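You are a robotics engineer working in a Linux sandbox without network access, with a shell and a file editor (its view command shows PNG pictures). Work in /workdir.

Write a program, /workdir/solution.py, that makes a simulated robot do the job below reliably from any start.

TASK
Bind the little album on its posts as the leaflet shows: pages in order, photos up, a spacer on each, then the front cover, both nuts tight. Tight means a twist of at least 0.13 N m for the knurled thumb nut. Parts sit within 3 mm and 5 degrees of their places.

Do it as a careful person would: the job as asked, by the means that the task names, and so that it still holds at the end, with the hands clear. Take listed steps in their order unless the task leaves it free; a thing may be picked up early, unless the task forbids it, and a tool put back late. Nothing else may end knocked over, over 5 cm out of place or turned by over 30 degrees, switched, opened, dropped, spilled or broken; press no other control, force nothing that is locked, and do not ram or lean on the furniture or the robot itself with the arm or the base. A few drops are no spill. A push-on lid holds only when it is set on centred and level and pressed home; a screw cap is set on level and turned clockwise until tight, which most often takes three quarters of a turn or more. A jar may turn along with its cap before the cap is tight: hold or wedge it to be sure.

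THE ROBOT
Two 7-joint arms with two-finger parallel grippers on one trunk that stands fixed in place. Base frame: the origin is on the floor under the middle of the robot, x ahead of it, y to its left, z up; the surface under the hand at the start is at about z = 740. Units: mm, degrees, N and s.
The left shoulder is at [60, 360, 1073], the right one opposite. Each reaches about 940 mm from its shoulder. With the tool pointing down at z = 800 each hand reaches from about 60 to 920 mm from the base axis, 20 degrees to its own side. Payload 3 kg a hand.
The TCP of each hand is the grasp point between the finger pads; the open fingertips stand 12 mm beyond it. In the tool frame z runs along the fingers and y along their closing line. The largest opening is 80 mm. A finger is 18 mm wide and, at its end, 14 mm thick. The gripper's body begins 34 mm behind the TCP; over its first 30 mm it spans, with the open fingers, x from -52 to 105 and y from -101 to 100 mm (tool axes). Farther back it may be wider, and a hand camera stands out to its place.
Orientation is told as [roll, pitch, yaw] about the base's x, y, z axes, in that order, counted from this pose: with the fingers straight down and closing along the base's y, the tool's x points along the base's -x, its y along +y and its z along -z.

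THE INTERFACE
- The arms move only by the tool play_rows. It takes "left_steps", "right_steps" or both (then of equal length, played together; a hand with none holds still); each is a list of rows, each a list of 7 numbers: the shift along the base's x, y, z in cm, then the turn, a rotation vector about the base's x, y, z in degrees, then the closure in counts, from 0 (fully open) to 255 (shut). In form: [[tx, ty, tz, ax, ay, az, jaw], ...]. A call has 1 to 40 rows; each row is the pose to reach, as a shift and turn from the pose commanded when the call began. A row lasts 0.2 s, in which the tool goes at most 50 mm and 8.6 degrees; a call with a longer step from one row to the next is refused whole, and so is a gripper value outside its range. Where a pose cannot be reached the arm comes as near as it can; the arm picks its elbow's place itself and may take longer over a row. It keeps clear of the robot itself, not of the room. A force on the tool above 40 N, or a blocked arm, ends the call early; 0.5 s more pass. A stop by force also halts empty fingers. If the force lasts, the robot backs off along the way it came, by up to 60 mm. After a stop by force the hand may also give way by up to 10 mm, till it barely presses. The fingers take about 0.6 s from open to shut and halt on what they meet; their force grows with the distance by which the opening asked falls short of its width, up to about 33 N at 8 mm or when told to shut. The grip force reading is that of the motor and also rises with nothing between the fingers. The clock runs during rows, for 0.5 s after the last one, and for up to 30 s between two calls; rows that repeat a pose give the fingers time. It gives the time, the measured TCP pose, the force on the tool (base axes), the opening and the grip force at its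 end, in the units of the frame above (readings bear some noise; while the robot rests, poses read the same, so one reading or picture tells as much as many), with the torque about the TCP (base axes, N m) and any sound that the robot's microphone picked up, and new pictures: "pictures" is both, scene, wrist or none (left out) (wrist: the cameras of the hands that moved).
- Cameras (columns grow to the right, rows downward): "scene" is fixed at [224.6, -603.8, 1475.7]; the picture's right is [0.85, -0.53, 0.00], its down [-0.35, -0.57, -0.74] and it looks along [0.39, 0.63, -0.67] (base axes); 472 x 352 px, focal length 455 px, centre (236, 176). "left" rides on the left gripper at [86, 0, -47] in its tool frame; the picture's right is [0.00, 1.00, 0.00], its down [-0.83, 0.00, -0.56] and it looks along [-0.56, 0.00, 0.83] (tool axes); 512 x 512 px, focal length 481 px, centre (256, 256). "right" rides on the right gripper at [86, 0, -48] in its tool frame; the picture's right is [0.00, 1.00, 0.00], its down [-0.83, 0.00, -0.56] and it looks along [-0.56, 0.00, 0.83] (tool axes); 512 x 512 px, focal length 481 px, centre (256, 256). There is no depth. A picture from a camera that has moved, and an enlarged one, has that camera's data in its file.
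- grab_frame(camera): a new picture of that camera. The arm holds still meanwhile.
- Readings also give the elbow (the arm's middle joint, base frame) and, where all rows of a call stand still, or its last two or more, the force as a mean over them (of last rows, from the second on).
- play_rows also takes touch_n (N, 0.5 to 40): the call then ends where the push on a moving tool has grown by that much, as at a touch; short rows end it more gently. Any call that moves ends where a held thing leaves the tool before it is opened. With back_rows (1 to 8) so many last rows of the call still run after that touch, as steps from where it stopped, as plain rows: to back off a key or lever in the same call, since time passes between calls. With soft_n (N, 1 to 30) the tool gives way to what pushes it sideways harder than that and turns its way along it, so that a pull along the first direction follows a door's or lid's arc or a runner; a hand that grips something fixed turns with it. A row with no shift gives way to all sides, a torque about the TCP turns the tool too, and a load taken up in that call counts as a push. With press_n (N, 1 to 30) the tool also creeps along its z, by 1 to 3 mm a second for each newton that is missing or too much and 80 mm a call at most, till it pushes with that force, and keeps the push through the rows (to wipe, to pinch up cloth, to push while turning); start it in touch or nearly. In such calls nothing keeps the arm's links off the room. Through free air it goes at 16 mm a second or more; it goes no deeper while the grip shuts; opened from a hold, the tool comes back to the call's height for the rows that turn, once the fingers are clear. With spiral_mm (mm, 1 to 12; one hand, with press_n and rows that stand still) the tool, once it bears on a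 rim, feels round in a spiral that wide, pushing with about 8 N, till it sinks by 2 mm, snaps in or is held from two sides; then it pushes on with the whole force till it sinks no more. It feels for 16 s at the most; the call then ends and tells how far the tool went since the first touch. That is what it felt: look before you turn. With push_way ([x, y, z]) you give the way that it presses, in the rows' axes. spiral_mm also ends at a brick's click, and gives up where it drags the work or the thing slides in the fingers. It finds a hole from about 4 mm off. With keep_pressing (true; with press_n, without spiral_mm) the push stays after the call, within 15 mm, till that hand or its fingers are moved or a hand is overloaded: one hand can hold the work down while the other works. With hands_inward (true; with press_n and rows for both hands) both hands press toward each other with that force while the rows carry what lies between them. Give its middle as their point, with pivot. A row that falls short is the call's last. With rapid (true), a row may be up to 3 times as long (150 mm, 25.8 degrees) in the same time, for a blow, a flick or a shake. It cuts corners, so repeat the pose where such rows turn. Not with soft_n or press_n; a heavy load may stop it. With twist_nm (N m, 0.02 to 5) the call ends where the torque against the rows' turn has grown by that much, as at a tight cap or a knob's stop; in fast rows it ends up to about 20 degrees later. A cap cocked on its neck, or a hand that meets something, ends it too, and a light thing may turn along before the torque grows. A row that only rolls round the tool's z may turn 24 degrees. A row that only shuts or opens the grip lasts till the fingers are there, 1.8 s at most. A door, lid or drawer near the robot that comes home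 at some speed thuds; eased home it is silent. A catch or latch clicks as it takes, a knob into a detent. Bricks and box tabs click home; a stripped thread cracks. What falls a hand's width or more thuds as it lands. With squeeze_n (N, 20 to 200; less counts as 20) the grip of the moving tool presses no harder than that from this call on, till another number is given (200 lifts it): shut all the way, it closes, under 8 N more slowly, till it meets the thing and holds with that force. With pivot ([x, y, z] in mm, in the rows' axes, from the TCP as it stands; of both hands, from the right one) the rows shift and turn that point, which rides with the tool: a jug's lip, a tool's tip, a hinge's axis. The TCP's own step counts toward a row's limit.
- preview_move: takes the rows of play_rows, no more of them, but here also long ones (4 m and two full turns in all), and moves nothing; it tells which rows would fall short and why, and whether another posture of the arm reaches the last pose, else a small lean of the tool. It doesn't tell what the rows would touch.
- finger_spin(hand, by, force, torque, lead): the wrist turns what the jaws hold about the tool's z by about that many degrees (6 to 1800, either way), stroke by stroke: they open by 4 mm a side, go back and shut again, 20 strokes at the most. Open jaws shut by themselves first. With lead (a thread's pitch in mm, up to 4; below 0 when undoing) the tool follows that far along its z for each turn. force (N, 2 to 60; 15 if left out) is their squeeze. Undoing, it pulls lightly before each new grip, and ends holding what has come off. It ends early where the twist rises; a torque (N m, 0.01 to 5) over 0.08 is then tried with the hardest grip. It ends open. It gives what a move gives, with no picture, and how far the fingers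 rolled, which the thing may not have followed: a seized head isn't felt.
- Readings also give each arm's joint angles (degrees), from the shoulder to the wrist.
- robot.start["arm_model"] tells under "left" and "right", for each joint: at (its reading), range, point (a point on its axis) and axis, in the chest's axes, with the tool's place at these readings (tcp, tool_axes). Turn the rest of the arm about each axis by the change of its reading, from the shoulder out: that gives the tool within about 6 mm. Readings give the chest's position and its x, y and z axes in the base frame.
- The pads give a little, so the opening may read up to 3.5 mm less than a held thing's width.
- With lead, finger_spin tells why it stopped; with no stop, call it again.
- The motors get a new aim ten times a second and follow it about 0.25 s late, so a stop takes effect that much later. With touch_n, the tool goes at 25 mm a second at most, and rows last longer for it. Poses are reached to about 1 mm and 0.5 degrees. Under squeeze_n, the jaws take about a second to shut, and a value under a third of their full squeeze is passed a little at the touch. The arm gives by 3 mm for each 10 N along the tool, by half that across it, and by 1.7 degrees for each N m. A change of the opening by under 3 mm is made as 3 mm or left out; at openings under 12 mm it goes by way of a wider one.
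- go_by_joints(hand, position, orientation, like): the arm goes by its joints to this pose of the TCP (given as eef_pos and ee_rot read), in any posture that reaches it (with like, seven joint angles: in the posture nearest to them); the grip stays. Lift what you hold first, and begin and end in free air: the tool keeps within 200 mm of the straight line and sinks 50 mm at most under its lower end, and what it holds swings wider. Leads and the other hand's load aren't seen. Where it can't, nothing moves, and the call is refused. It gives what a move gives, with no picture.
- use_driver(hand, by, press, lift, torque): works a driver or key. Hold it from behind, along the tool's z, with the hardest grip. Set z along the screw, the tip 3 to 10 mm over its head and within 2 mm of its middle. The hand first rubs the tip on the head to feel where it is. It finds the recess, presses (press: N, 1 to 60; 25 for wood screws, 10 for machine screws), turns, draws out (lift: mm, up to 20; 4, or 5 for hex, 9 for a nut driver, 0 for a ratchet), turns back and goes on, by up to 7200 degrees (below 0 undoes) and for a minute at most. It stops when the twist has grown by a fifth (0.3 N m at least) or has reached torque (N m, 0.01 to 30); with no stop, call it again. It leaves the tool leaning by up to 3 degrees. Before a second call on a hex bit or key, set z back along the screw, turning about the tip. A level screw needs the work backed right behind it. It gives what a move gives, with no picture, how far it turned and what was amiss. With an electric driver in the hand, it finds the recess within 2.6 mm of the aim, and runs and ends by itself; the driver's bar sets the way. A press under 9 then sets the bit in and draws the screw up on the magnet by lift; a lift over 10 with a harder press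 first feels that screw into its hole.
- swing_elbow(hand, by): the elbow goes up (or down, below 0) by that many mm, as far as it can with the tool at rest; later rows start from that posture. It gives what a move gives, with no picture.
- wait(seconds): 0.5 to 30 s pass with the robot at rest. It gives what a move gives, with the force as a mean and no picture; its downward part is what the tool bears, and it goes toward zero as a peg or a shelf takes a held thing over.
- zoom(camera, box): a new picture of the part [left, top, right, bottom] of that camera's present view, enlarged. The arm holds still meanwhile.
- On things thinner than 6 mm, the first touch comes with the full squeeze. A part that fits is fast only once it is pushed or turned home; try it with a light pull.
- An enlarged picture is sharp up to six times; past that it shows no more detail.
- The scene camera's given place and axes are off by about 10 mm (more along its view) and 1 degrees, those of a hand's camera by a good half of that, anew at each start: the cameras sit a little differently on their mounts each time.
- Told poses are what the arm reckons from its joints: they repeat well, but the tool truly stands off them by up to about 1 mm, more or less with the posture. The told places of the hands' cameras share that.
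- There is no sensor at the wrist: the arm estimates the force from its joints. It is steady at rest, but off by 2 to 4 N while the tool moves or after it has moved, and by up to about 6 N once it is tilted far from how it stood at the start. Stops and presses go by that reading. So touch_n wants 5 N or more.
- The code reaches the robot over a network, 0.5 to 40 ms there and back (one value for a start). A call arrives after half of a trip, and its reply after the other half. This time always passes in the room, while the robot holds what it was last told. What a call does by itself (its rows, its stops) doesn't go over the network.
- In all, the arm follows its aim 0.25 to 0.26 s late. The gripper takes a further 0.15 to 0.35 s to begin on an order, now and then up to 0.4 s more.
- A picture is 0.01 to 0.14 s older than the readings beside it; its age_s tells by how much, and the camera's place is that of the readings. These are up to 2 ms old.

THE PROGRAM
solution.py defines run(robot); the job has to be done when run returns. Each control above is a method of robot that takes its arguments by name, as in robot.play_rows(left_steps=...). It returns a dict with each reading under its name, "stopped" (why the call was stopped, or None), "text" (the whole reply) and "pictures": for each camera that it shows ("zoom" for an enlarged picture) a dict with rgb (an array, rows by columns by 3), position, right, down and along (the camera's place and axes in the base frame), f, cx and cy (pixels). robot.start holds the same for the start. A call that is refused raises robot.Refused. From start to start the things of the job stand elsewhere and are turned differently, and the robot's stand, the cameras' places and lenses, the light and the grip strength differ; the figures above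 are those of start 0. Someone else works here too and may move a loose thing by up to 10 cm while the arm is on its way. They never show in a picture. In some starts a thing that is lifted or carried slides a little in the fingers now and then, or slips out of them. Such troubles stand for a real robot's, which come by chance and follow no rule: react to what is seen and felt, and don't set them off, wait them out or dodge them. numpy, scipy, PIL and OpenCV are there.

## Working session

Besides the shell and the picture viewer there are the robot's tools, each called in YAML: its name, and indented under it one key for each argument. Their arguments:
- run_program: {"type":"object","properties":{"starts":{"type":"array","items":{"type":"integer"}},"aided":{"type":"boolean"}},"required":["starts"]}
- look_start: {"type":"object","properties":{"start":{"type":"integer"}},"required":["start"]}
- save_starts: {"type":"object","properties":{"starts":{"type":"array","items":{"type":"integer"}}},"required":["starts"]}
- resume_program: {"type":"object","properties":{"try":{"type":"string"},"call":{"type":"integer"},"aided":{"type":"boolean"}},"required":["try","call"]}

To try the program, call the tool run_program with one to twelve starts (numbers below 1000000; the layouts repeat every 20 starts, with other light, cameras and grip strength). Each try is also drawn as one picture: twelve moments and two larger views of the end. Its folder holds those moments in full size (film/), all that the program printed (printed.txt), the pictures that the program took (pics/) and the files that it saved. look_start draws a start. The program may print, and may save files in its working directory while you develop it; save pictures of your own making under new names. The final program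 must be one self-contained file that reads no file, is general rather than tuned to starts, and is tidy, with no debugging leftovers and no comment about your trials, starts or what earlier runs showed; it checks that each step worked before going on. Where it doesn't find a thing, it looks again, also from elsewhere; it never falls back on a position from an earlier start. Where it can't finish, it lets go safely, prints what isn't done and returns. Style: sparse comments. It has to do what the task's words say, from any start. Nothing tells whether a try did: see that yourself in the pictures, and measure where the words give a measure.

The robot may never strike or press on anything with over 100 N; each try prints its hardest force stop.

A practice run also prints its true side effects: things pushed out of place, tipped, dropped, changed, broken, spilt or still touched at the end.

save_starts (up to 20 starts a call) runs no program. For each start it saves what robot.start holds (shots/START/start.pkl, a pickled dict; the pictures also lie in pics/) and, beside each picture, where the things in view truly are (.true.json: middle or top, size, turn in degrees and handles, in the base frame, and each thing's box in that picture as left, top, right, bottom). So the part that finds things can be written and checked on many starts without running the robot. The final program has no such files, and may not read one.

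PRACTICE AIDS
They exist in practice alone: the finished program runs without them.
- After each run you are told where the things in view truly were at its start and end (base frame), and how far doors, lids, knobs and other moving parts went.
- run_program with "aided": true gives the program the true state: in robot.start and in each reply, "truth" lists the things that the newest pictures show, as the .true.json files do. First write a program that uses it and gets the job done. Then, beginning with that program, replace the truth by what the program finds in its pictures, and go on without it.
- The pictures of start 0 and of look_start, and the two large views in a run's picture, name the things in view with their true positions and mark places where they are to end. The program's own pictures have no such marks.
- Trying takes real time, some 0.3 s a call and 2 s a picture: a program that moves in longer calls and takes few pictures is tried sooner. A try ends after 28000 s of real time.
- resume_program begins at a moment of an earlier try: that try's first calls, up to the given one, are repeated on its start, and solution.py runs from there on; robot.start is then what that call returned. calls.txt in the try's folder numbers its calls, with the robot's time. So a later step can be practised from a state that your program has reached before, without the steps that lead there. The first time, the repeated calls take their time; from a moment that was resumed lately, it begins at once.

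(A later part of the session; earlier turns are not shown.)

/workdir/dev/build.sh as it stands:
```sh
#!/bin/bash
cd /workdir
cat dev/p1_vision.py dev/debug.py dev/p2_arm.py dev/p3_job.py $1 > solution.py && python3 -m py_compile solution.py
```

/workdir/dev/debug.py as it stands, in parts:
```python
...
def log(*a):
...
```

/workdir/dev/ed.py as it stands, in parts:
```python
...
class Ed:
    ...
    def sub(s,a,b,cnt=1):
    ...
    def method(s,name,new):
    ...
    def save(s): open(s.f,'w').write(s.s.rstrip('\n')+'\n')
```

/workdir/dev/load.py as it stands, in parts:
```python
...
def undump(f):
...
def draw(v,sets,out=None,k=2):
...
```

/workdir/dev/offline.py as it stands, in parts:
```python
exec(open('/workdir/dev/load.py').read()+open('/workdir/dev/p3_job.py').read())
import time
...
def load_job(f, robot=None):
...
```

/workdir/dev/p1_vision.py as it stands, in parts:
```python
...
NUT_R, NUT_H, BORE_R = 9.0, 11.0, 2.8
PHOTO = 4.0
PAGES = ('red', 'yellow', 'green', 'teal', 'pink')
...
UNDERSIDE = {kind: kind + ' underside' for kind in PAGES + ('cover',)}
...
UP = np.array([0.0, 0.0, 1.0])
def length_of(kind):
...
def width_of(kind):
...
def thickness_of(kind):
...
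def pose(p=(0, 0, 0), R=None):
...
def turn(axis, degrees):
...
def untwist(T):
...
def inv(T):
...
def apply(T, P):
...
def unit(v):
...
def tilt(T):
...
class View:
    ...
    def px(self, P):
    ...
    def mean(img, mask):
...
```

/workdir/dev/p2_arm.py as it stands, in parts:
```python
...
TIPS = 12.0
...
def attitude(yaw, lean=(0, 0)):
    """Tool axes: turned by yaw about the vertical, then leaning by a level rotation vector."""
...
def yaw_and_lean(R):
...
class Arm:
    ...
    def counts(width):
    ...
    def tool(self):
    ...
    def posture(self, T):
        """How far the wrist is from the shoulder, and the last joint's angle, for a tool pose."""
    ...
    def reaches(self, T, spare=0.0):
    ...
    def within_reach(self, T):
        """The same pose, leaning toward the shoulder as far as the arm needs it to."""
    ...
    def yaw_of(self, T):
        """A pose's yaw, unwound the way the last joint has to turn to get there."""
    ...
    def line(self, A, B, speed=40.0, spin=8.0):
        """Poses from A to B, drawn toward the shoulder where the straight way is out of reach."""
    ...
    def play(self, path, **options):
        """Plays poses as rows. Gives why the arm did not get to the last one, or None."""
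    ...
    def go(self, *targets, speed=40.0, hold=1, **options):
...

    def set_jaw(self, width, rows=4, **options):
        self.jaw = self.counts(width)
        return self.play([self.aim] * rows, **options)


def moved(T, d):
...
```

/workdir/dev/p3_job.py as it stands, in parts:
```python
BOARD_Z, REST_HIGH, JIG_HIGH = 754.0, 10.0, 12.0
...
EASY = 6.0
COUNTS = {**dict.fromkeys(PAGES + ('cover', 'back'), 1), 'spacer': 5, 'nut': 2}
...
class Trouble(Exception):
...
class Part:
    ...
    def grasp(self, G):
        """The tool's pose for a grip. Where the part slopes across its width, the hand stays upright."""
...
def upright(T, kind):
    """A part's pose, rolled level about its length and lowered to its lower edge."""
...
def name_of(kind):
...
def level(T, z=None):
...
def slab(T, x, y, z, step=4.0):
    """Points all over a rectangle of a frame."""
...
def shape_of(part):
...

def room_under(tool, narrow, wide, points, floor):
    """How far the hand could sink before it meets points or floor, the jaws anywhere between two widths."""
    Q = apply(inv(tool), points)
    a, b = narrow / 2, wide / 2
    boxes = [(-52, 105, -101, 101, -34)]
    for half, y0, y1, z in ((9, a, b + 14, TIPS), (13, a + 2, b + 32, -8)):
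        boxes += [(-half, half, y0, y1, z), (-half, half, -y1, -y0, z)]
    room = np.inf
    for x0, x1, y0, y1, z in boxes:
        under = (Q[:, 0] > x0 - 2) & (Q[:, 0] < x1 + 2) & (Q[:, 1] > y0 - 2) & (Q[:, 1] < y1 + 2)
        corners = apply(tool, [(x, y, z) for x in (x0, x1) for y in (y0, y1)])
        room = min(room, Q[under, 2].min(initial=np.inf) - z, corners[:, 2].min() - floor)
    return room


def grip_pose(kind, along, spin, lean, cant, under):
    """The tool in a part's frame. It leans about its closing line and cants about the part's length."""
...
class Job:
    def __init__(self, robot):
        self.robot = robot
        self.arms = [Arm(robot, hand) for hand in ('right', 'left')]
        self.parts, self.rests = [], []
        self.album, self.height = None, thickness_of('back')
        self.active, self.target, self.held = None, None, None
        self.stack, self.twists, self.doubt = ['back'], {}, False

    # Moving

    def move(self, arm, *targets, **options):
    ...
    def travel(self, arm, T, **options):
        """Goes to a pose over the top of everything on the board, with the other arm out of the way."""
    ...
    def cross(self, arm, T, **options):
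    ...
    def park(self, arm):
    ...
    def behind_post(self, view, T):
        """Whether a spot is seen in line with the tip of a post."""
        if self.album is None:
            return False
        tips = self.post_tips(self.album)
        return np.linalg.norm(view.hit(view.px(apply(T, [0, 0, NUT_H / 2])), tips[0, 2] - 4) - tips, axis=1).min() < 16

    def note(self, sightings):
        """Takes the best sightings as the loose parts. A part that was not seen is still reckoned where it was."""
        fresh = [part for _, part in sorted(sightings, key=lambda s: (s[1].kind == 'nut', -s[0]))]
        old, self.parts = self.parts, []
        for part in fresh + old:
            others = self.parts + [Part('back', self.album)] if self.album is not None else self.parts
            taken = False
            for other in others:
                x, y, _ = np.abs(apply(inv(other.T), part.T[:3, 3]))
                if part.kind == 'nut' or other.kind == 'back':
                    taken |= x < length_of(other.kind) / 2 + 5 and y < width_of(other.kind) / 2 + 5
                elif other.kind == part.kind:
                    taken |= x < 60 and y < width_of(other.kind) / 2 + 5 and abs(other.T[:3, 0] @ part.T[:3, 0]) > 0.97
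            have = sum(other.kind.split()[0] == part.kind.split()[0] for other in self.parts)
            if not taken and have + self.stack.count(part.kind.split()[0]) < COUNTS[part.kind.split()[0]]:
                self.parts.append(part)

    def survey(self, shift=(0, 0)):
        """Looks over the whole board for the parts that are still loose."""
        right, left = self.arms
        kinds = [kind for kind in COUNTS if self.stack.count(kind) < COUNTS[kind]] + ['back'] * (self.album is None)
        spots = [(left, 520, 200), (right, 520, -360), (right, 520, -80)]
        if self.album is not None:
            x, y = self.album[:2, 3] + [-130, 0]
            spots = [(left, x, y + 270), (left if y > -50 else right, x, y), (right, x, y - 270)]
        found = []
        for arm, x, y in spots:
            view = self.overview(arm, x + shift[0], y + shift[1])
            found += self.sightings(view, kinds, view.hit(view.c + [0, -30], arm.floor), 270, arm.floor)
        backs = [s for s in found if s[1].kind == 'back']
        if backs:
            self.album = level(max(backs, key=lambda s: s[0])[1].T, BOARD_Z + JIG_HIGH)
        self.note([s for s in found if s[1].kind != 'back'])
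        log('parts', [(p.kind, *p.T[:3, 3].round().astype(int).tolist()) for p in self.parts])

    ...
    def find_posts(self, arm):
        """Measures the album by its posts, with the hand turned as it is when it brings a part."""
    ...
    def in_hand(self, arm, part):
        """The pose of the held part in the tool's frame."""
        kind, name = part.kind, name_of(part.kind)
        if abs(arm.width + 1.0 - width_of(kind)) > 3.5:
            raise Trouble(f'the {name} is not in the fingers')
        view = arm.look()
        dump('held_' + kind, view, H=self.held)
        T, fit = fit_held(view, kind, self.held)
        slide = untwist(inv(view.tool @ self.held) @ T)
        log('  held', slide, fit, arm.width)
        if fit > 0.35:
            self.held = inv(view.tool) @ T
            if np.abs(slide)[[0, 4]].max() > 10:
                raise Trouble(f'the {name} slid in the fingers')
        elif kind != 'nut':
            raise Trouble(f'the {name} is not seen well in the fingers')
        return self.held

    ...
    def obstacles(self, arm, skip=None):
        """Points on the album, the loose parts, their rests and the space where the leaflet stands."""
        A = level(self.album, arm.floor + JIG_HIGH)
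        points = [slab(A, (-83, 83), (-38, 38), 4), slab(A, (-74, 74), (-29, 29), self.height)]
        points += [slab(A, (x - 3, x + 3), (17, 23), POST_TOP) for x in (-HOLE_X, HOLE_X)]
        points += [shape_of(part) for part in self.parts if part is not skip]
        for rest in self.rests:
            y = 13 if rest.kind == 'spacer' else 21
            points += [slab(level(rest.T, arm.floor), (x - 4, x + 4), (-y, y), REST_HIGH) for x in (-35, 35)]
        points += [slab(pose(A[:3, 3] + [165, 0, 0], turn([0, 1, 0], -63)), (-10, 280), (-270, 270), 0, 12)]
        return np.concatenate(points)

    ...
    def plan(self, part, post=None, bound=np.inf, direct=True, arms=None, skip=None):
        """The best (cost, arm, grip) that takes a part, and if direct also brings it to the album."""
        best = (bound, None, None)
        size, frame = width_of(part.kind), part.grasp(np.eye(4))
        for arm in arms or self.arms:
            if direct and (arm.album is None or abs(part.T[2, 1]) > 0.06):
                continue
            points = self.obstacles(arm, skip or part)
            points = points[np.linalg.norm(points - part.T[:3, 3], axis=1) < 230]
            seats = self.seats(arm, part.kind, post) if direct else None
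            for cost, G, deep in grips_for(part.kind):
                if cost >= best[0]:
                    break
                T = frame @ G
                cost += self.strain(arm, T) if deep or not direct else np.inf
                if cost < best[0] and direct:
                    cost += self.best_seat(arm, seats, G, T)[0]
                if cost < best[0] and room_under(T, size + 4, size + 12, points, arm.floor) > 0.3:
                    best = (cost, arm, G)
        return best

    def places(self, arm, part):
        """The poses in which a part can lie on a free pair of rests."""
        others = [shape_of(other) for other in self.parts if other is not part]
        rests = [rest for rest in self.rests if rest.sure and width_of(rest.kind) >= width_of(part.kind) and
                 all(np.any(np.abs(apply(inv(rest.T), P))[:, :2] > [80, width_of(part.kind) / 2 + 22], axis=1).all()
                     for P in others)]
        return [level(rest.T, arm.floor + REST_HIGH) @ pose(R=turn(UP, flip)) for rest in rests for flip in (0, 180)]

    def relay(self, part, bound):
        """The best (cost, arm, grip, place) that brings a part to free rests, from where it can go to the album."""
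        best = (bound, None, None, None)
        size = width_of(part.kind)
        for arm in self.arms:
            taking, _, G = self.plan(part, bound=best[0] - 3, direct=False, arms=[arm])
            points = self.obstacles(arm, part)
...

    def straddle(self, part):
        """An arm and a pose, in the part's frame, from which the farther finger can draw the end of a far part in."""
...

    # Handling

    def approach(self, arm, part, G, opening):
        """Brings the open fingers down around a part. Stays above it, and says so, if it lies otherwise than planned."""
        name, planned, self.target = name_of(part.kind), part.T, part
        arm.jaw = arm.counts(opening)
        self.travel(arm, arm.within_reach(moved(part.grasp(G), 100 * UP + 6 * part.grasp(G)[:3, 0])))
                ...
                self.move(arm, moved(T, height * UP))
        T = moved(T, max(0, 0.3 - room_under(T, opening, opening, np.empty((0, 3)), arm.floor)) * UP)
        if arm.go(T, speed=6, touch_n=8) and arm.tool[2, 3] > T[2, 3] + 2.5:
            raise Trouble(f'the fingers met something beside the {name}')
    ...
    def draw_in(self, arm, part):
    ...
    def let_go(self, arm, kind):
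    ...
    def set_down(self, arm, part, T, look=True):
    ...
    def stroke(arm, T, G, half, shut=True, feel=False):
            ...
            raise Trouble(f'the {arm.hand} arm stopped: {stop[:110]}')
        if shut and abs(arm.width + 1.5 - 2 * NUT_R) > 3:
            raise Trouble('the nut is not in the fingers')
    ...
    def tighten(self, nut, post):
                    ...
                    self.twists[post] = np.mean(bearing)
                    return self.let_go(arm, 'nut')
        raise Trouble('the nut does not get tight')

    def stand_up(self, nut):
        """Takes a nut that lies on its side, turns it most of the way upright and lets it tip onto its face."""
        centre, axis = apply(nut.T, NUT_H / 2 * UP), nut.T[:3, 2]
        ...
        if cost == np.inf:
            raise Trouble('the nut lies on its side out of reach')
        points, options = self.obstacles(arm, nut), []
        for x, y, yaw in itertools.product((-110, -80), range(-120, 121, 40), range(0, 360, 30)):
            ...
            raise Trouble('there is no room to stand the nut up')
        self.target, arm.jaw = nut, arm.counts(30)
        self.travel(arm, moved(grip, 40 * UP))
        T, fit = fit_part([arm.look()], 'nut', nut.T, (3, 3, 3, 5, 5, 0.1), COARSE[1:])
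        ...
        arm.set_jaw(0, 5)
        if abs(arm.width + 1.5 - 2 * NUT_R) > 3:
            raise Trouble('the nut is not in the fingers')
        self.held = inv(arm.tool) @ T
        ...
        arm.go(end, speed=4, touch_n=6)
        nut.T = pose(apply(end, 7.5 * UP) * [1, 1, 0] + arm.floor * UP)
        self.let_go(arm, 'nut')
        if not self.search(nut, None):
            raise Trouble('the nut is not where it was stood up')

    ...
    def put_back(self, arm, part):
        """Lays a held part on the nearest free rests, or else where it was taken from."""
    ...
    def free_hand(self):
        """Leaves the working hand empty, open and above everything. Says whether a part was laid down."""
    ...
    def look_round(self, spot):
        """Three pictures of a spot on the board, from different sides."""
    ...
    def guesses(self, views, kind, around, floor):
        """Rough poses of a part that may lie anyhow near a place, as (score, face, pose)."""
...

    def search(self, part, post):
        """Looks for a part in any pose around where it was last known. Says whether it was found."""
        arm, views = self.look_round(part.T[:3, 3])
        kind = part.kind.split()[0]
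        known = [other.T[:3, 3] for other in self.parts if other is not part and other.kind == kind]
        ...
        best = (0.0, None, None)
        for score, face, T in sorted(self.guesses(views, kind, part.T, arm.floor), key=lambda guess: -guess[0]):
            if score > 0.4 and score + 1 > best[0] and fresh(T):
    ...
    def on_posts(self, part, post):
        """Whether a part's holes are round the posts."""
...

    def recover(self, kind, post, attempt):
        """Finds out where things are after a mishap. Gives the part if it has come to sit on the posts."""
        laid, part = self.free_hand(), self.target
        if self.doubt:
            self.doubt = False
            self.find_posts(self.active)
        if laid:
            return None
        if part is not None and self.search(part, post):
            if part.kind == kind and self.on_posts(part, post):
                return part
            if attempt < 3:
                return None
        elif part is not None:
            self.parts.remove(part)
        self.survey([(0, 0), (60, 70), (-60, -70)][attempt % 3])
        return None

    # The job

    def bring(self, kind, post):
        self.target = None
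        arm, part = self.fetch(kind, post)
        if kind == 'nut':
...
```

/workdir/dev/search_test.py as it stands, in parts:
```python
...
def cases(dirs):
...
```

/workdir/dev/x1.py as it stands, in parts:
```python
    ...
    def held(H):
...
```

```bash
cd /workdir; cp dev/p3_job.py dev/p3_v4.py; python3 - <<'E'
import sys
sys.path.insert(0,'dev')
from ed import Ed
e=Ed('p3_job.py')
e.sub("""        self.stack, self.twists, self.doubt = ['back'], {}, False
""","""        self.stack, self.twists, self.doubt = ['back'], {}, False
        self.chance = np.random.default_rng(0)
""")
e.sub('''def room_under(''','''def sunk(part, points, floor):
    """How far a sighted pose lies inside the floor or the things under it."""
    Q = apply(inv(part.T), points)
    under = np.all(np.abs(Q[:, :2]) < [length_of(part.kind) / 2 - 2, width_of(part.kind) / 2 - 2], 1) & (Q[:, 2] < 4)
    return max(Q[under, 2].max(initial=0), floor - shape_of(part)[:, 2].min())


def room_under(''')
e.sub("""        points += [shape_of(part) for part in self.parts if part is not skip]
""","""        points += [shape_of(part) for part in self.parts if part is not skip]
        points.append(shape_of(Part(self.stack[-1], A @ pose((self.height - thickness_of(self.stack[-1])) * UP)))
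                      if self.stack[-1] in PAGES else np.empty((0, 3)))
""")
e.sub("""        points.append(shape_of(Part(self.stack[-1], A @ pose((self.height - thickness_of(self.stack[-1])) * UP)))
                      if self.stack[-1] in PAGES else np.empty((0, 3)))
""","""        if self.stack[-1] in PAGES:
            points.append(slab(A, (-70, 70), (-26, 7), self.height + PHOTO))
""")
e.sub("""        size, frame = width_of(part.kind), part.grasp(np.eye(4))
        for arm in arms or self.arms:
            if direct and (arm.album is None or abs(part.T[2, 1]) > 0.06):
                continue
            points = self.obstacles(arm, skip or part)
            points = points[np.linalg.norm(points - part.T[:3, 3], axis=1) < 230]
""","""        size, slope = width_of(part.kind), abs(part.T[2, 1])
        for arm in arms or self.arms:
            if slope > (0.26 if size > 30 else 0.47) or direct and (arm.album is None or slope > 0.06):
                continue
            points = self.obstacles(arm, skip or part)
            points = points[np.linalg.norm(points - part.T[:3, 3], axis=1) < 230]
            frame = moved(part.grasp(np.eye(4)), sunk(part, points, arm.floor) * UP)
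""")
e.sub("""        return [level(rest.T, arm.floor + REST_HIGH) @ pose(R=turn(UP, flip)) for rest in rests for flip in (0, 180)]
""","""        high = REST_HIGH + PHOTO * (part.kind in map(UNDERSIDE.get, PAGES))
        return [level(rest.T, arm.floor + high) @ pose(R=turn(UP, flip)) for rest in rests for flip in (0, 180)]
""")
e.sub('''    # Handling
''','''    def pushes(self, arm, part):
        """Ways for the shut fingers to push a part by an edge, as (how much freer it would lie, poses)."""
        a, b = length_of(part.kind) / 2, width_of(part.kind) / 2
        points = self.obstacles(arm, part)
        points = points[np.linalg.norm(points - part.T[:3, 3], axis=1) < 260]
        T = moved(part.T, sunk(part, points, arm.floor) * UP)
        shape, flat = slab(T, (-a, a), (-b, b), 0), level(T)
        rests = np.array([rest.T[:2, 3] for rest in self.rests])

        def lie(P):
            apart, i = cKDTree(P[:, :2]).query(points[:, :2], distance_upper_bound=25)
            middle = P[:, :2].mean(0)
            far = min(np.linalg.norm(middle - other.shoulder[:2]) for other in self.arms) - 680
            out = np.abs(middle - np.clip(middle, rests.min(0), rests.max(0))).sum()
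            crowd = np.maximum(0, 1 - apart / 25).sum() + 15 * out + 3 * max(0, far)
            return crowd, (apart < 3) & (points[:, 2] > P[np.minimum(i, len(P) - 1), 2] + 1.5)

        crowd, touched = lie(shape)
        spots = [(k * a, s * b, 0, -s) for s in (-1, 1) for k in (0, 0.45, -0.45, 0.85, -0.85)] + [(a, 0, -1, 0), (-a, 0, 1, 0)]
        for (x, y, dx, dy), flip in itertools.product(spots, (0, 180)):
            way = flat[:3, :2] @ [dx, dy]
            tip = apply(T, [x, y, 0]) - 16 * way + thickness_of(part.kind) * T[2, 2] * UP
            R = arm.within_reach(pose(tip + TIPS * UP, attitude(np.degrees(np.arctan2(way[1], way[0])) + flip)))[:3, :3]
            lever = x * abs(dy) / (a * a / 3)
            share = (1 + lever * apply(inv(flat), shape)[:, :1]) / (1 + lever * x)
            path, least = [], 1.5
            for s in range(0, 111, 5):
                X = pose(tip + s * way - TIPS * R[:, 2], R)
                depth = min(room_under(X, 0, 0, points, arm.floor) - 1, 35 * (1 - tilt(X) / 45))
                now, met = lie(shape + max(0, s - 7) * share * way)
                if depth < least or not arm.reaches(X, -3) or (met & ~touched).sum() > 3:
                    break
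                path, least = path + [moved(X, -depth * UP)], max(least, depth - 1)
                if s >= 20:
                    yield crowd - now - 0.3 * s - 2 * tilt(X), path

    # Handling
''')
e.sub("""        T = moved(T, max(0, 0.3 - room_under(T, opening, opening, np.empty((0, 3)), arm.floor)) * UP)
""","""        T = moved(T, np.clip(0.3 - room_under(T, opening, opening, self.obstacles(arm, part), arm.floor), 0, 3) * UP)
""")
e.method('pick','''
    def shove(self, part):
        """Pushes a part that can't be gripped where it lies to a freer place."""
        options = [(gain + (abs(gain) + 100) * self.chance.uniform(0, 0.5), arm, path)
                   for arm in self.arms for gain, path in self.pushes(arm, part)]
        if not options:
            raise Trouble(f'the {name_of(part.kind)} is out of reach')
        _, arm, path = max(options, key=lambda option: option[0])
        log('shove', part.kind, arm.hand, _, len(options), path[0][:3, 3], path[-1][:3, 3], tilt(path[0]))
        arm.jaw = arm.counts(0)
        self.travel(arm, moved(path[0], 70 * UP))
        if not arm.go(path[0], speed=6, touch_n=8) or arm.tool[2, 3] < path[0][2, 3] + 2.5:
            arm.play(path, touch_n=10)
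        log('  shoved', arm.tool[:3, 3], str(arm.reply['stopped'])[:80])
        self.move(arm, moved(arm.aim, 3 * unit((path[0] - path[-1])[:3, 3]) + 3 * UP), moved(arm.aim, 70 * UP), speed=15)
        part.T = moved(part.T, 0.7 * (arm.aim - path[0])[:3, 3] * [1, 1, 0])

    def pick(self, arm, part):
        """Shuts the fingers on a part and lifts it."""
        arm.set_jaw(0, 5)
        if not arm.holds(part.kind):
            raise Trouble(f'the {name_of(part.kind)} is not in the fingers')
        self.held = inv(arm.tool) @ part.T
        self.in_hand(arm, part)
        self.move(arm, moved(arm.aim, 12 * UP), speed=6, hold=0)

    def turn_over(self, giver, part):
        """Passes a part that is held by its underside to the other hand, which takes it by its face."""
        kind, taker = part.kind.split()[0], next(arm for arm in self.arms if arm is not giver)
        over = pose(thickness_of(kind) * UP, turn([0, 1, 0], 180))
        self.cross(giver, pose([480, 60 * giver.side, giver.floor + 230], attitude(0)))
        self.move(giver, pose([480, 0, giver.floor + 230], attitude(0, (-90 * giver.side, 0))), hold=2)
        face = giver.tool @ self.in_hand(giver, part) @ over
        along = apply(inv(face), giver.tool[:3, 3])[0]
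        grip = face @ grip_pose(kind, along - np.copysign(36, along), 180 * (face[0, 0] < 0), 0, 0, 8)
        taker.jaw = taker.counts(80)
        if not (taker.go(grip @ pose(-70 * UP)) or taker.go(grip, speed=8, hold=2, touch_n=10)):
            taker.set_jaw(0, 5)
        log('  handover', taker.width, taker.force, giver.force, untwist(inv(grip) @ taker.tool), str(taker.reply['text'])[-300:])
        if taker.holds(kind):
            self.active, self.held, part.kind, part.T = taker, inv(taker.tool) @ face, kind, level(part.T @ over)
        idle = giver if self.active is taker else taker
        idle.set_jaw(80)
        self.move(idle, idle.aim @ pose(-80 * UP), speed=15)
        self.park(idle)
        self.move(self.active, pose([480, 60 * self.active.side, giver.floor + 230], attitude(0)))
        self.in_hand(self.active, part)
''')
e.sub("""        if abs(arm.width + 1.0 - width_of(kind)) > 3.5:
""","""        if not arm.holds(kind):
""")
e.sub("if shut and abs(arm.width + 1.5 - 2 * NUT_R) > 3:","if shut and not arm.holds('nut'):")
e.sub("""        if abs(arm.width + 1.5 - 2 * NUT_R) > 3:
""","""        if not arm.holds('nut'):
""")
e.sub("""        self.let_go(arm, 'nut')
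        if not self.search(nut, None):
            raise Trouble('the nut is not where it was stood up')
""","""        self.let_go(arm, 'nut')
""")
e.method('fetch','''
    def choose(self, parts, post):
        """The best (part, arm, grip, place) to go on with. With a place, the part is first to be laid there."""
        cost, best = 25, (min(parts, key=lambda part: part.T[0, 3]), None, None, None)
        for part in parts:
            option = self.plan(part, post, cost, direct=part.kind in COUNTS)
            if option[1]:
                cost, best = option[0], (part, *option[1:], None)
        for part in parts:
            option = self.relay(part, cost) if cost > EASY and part.kind in COUNTS and post is None else (cost, None)
            if option[1]:
                cost, best = option[0], (part, *option[1:])
        log(best[0].kind, best[1] and best[1].hand, 'relay %s' % best[3][:2, 3] if best[3] is not None else '', cost, *(() if best[2] is None else (best[2][:3, 3], best[2][:3, 2])), 't', self.active.reply['t'])
        return best

    def fetch(self, kind, post):
        """Picks a part of this kind so that it can go to the album. One that was lost or disturbed goes first."""
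        for _ in range(12):
            parts = [part for part in self.parts if part.kind.split()[0] == kind]
            if not parts:
                raise Trouble(f'no {name_of(kind)} is in sight')
            part, arm, G, place = self.choose([self.target] if self.target in parts else parts, post)
            self.target = part
            on_side = kind == 'nut' and tilt(part.T) > 45
            if arm and not on_side:
                if not self.approach(arm, part, G, width_of(kind) + 12):
                    continue
                self.pick(arm, part)
                if part.kind != kind:
                    if apply(inv(self.held), TIPS * UP)[2] < -2 and abs(self.held[2, 1]) < 0.1:
                        self.turn_over(arm, part)
                    self.put_back(self.active, part)
                elif place is None:
                    return arm, part
                else:
                    self.set_down(arm, part, place)
                continue
            arm, G = self.straddle(part) if self.on_rests(part) else (None, None)
            if arm:
                log(kind, arm.hand, 'draw in', G[:3, 3], G[:3, 2], G[:3, 1])
                if self.approach(arm, part, G, 80):
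                    self.draw_in(arm, part)
                continue
            if not (on_side and self.stand_up(part)):
                self.shove(part)
            if not self.search(part, post):
                raise Trouble(f'the {name_of(kind)} is not where it was moved to')
        raise Trouble(f'the {name_of(kind)} could not be picked up')
''')
e.sub('''    def relay(self, part, bound):''','''    def on_rests(self, part):
        return tilt(part.T) < 5 and any(np.all(np.abs(apply(inv(rest.T), part.T[:3, 3])) < [30, 30, 4]) for rest in self.rests)

    def relay(self, part, bound):''')
e.sub("""            raise Trouble('the nut lies on its side out of reach')
""","""            return False
""")
e.sub("""        self.target, arm.jaw = nut, arm.counts(30)
""","""        arm.jaw = arm.counts(30)
""")
e.sub("""* [1, 1, 0] + arm.floor * UP)
        self.let_go(arm, 'nut')
""","""* [1, 1, 0] + arm.floor * UP)
        self.let_go(arm, 'nut')
        return True
""")
e.sub('''        """Takes a nut that lies on its side, turns it most of the way upright and lets it tip onto its face."""''',
 '''        """Takes a nut that lies on its side, if there is room to, turns it most of the way and lets it tip upright."""''')
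e.sub("        name, planned, self.target = name_of(part.kind), part.T, part\n","        name, planned = name_of(part.kind), part.T\n")
e.sub('''    def search(self, part, post):
        """Looks for a part in any pose around where it was last known. Says whether it was found."""
        arm, views = self.look_round(part.T[:3, 3])
''','''    def search(self, part, post, shift=(0, 0)):
        """Looks for a part in any pose around where it was last known. Says whether it was found."""
        around = moved(part.T, [*shift, 0])
        arm, views = self.look_round(around[:3, 3])
''')
e.sub("self.guesses(views, kind, part.T, arm.floor)","self.guesses(views, kind, around, arm.floor)")
e.method('recover','''
    def recover(self, kind, post, attempt):
        """Finds out where things are after a mishap. Gives the part if it has come to sit on the posts."""
        laid, part = self.free_hand(), self.target
        if self.doubt:
            self.doubt = False
            self.find_posts(self.active)
        if laid:
            return None
        found = part is not None and self.search(part, post)
        if found and part.kind == kind and self.on_posts(part, post):
            return part
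        if not found or attempt % 3 == 0:
            self.survey([(0, 0), (60, 70), (-60, -70)][attempt % 3], [part] * found)
        for shift in ((-90, 0), (0, 150), (0, -150), (90, 0)) if part in self.parts and not found else ():
            if self.search(part, post, shift):
                break
        return None
''')
e.sub('''    def note(self, sightings):
        """Takes the best sightings as the loose parts. A part that was not seen is still reckoned where it was."""
        fresh = [part for _, part in sorted(sightings, key=lambda s: (s[1].kind == 'nut', -s[0]))]
        old, self.parts = self.parts, []
''','''    def note(self, sightings, known):
        """Adds the best sightings to the known loose parts. A part that was not seen is still reckoned where it was."""
        fresh = [part for _, part in sorted(sightings, key=lambda s: (s[1].kind == 'nut', -s[0]))]
        old, self.parts = [part for part in self.parts if part not in known], list(known)
''')
e.sub("""                if part.kind == 'nut' or other.kind == 'back':
                    taken |= x < length_of(other.kind) / 2 + 5 and y < width_of(other.kind) / 2 + 5
""","""                if part.kind == 'nut' or other.kind == 'back':
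                    taken |= x < length_of(other.kind) / 2 + 5 and y < width_of(other.kind) / 2 + 5 and (
                        part in fresh or other.kind == 'nut')
""")
e.sub("def survey(self, shift=(0, 0)):","def survey(self, shift=(0, 0), known=()):")
e.sub("self.note([s for s in found if s[1].kind != 'back'])","self.note([s for s in found if s[1].kind != 'back'], known)")
e.sub("""    def bring(self, kind, post):
        self.target = None
""","""    def bring(self, kind, post):
""")
e.save()
e=Ed('p2_arm.py')
e.sub('''    def set_jaw(self''','''    def holds(self, kind):
        return abs(self.width + 1.2 - width_of(kind)) < 3.4

    def set_jaw(self''')
e.save()
E
dev/build.sh; cat > /tmp/a.py <<'E'
exec(open('/workdir/dev/offline.py').read())
job=load_job('runs/023_start1004/state_294.1.pkl')
for arm in job.arms:
    A=pose([480,60*arm.side,984],attitude(0)); B=pose([480,0,984],attitude(0,(-90*arm.side,0)))
    P=pose([430,470*arm.side,1060],attitude(0))
    print(arm.hand,B[:3,:3],arm.posture(B),arm.yaw_of(A),arm.yaw_of(B),len(arm.line(A,B)))
    for y in (-26,0,26):
        C=B@pose(-70*UP,turn([0,1,0],y)); print(y,arm.posture(C),arm.yaw_of(C),yaw_and_lean(C[:3,:3]),len(arm.line(P,C)))
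E
python3 /tmp/a.py
```

```text
right [[-1.  0.  0.]
 [ 0.  0.  1.]
 [ 0.  1. -0.]] (np.float64(410.00015237180986), np.float64(-63.212169412172045)) 1.4210854715202004e-14 0.0 14
-26 (np.float64(326.97706564881884), np.float64(-72.93457226758528)) -26.0 (np.float64(-25.999999999999993), array([ 80.89, -39.45])) 17
0 (np.float64(389.6077863391326), np.float64(-63.4200964001588)) 0.0 (np.float64(-0.0), array([90., -0.])) 14
26 (np.float64(475.9360146113197), np.float64(-57.68092439906275)) 26.0 (np.float64(25.999999999999993), array([80.89, 39.45])) 17
left [[-1.  0.  0.]
 [ 0.  0. -1.]
 [ 0. -1. -0.]] (np.float64(410.00015237180986), np.float64(-63.212169412172045)) -1.4210854715202004e-14 -2.842170943040401e-14 14
-26 (np.float64(326.97706564881884), np.float64(-72.93457226758528)) 26.00000000000003 (np.float64(25.999999999999993), array([-80.89, -39.45])) 17
0 (np.float64(389.6077863391326), np.float64(-63.4200964001588)) -2.842170943040401e-14 (np.float64(-0.0), array([-90.,  -0.])) 14
26 (np.float64(475.9360146113197), np.float64(-57.68092439906275)) -26.0 (np.float64(-25.999999999999993), array([-80.89,  39.45])) 17
```

```bash
cd /workdir; cat > dev/shove_test.py <<'E'
exec(open('/workdir/dev/search_test.py').read().split('seen=set()')[0])
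want=[a.split(':') for a in sys.argv[1:]]
ims=[]
for R,st,fs,tr in cases(sorted({w[0] for w in want})):
    if [R,fs[0][-14:-10]] not in want: continue
    job=load_job(st); job.chance=np.random.default_rng(0); views=[undump(f)[0] for f in fs]; spot=undump(fs[0])[1]['spot']
    for a in job.arms: a.reply={'t':0}
    part=job.target; part.T=level(part.T); part.T[:3,3]=spot
    job.look_round=lambda *a:(job.active,views)
    job.search(part,None)
    t=time.time(); c=job.choose([part],None); t1=time.time()
    opts=sorted(((g,arm.hand,p) for arm in job.arms for g,p in job.pushes(arm,part)),key=lambda o:-o[0])
    print(R[-9:],fs[0][-14:-10],part.kind,part.T[:3,3],round(tilt(part.T)),'plan',c[1] and (c[1].hand,c[2][:3,3],c[2][:3,2],c[3] is not None),len(opts),round(t1-t),round(time.time()-t1))
    v=views[0]; im=draw(v,[(v.px(shape_of(part)[::3]),(0,255,0))],k=1).copy(); done=[]
    for g,h,p in opts:
        key=tuple(apply(p[0],TIPS*UP)[:2].round())
        if key in done: continue
        done.append(key)
        tips=np.array([apply(X,TIPS*UP) for X in p])
        print('    ',round(g),h,tips[0],tips[-1],round(tilt(p[0])))
        uv=v.px(tips).astype(int); col=(255,0,0) if len(done)==1 else (255,255,0)
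        cv2.polylines(im,[uv],False,col,2); cv2.circle(im,tuple(int(a) for a in uv[0]),4,col,-1)
        if len(done)==4: break
    ims.append(im)
while len(ims)%4: ims.append(0*ims[0])
Image.fromarray(np.vstack([np.hstack(ims[i:i+4]) for i in range(0,len(ims),4)])).save('/tmp/m.png')
E
R=runs/023_start; python3 dev/shove_test.py ${R}1004:v045 ${R}1005:v099 ${R}1005:v032 ${R}1008:v072 ${R}1013:v099 ${R}1013:v064 ${R}1014:v097 ${R}1014:v062 ${R}1016:v019 ${R}1017:v060 ${R}1017:v047 ${R}1019:v109
```

```text
start1004 v045 yellow [648.61 -51.77 764.52] 19 plan None 40 0 0
     171 right [692.07 -52.68 773.42] [672.07 -52.26 773.42] 0
     143 right [693.39  10.21 771.88] [673.39  10.63 772.18] 0
     1 right [691.37 -85.97 773.42] [671.38 -85.55 773.42] 0
     -48 right [604.46 -84.15 755.42] [624.46 -84.57 755.42] 0
start1005 v032 spacer [708.36 -69.07 776.06] 36 plan None 92 0 0
     852 right [731.62 -69.12 777.85] [681.62 -69.01 773.35] 0
     335 right [731.69 -35.82 777.85] [706.69 -35.77 777.85] 0
     334 right [ 731.55 -102.42  777.85] [ 706.55 -102.37  777.85] 0
start1005 v099 spacer [749.93 -47.08 798.54] 85 plan None 78 0 0
     783 right [766.66 -46.89 799.35] [671.67 -48.   773.35] 0
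     -35 right [748.87  42.92 773.61] [749.11  22.92 773.52] 1
start1008 v072 green underside [695.58 -25.94 774.93] 45 plan None 56 0 0
     253 right [731.94 -26.06 784.29] [701.94 -25.91 784.29] 0
     163 right [732.1    7.24 784.29] [692.1    7.44 772.79] 0
     144 right [731.78 -59.35 784.29] [711.78 -59.26 784.29] 0
     112 right [731.63 -88.95 784.29] [706.63 -88.83 784.29] 0
start1013 v064 spacer [588.45 -21.93 754.4 ] 0 plan None 0 4 0
start1013 v099 spacer [ 662.25 -140.96  750.9 ] 6 plan ('right', array([-54. ,   0. ,  12.6]), array([ 0.,  0., -1.]), True) 0 2 0
start1014 v062 spacer [736.73  51.14 783.9 ] 2 plan ('left', array([ 0. ,  0. , 12.6]), array([ 0.,  0., -1.]), True) 2 3 0
     -138 right [737.33 141.14 778.33] [737.2  121.14 775.33] 15
start1014 v097 spacer [789.88  21.09 754.55] 2 plan None 0 2 0
start1016 v019 red [587.1  -76.61 793.93] 55 plan None 160 0 1
     1090 right [619.59 -76.65 784.49] [539.59 -76.58 784.49] 0
     595 right [619.62 -43.35 799.51] [524.62 -43.26 784.5 ] 0
     25 right [ 619.54 -139.55  799.51] [ 599.54 -139.53  799.51] 0
     23 left [ 587.01 -166.61  773.09] [ 587.04 -141.61  773.09] 0
start1017 v047 spacer [672.77 -20.57 776.24] 11 plan ('right', array([ 0. ,  0. , 12.6]), array([ 0.,  0., -1.]), True) 104 2 0
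     1183 right [697.61 -20.37 776.59] [632.61 -20.88 772.09] 0
     -11 right [648.43 -83.67 776.59] [673.43 -83.48 776.59] 0
     -20 right [647.44  42.12 776.59] [672.44  42.32 776.59] 0
     -37 right [648.2  -54.07 776.59] [668.2  -53.92 776.59] 0
start1017 v060 yellow [596.74  97.27 764.17] 20 plan None 58 0 0
     169 right [639.95  94.54 772.09] [619.99  95.8  772.09] 0
     147 right [643.94 157.31 772.42] [623.98 158.58 772.82] 0
     -3 right [637.84  61.3  772.09] [617.88  62.57 772.09] 0
     -34 right [551.41  66.77 754.09] [571.37  65.5  754.09] 0
start1019 v109 teal underside [506.98  -9.02 762.46] 10 plan ('left', array([-61.09,   0.  ,  11.01]), array([ 0.31, -0.  , -0.95]), False) 6 3 0
     -18 right [460.48 -70.52 755.89] [480.47 -71.13 755.89] 0
     -25 right [504.22 -98.98 755.89] [504.83 -78.99 755.89] 0
```

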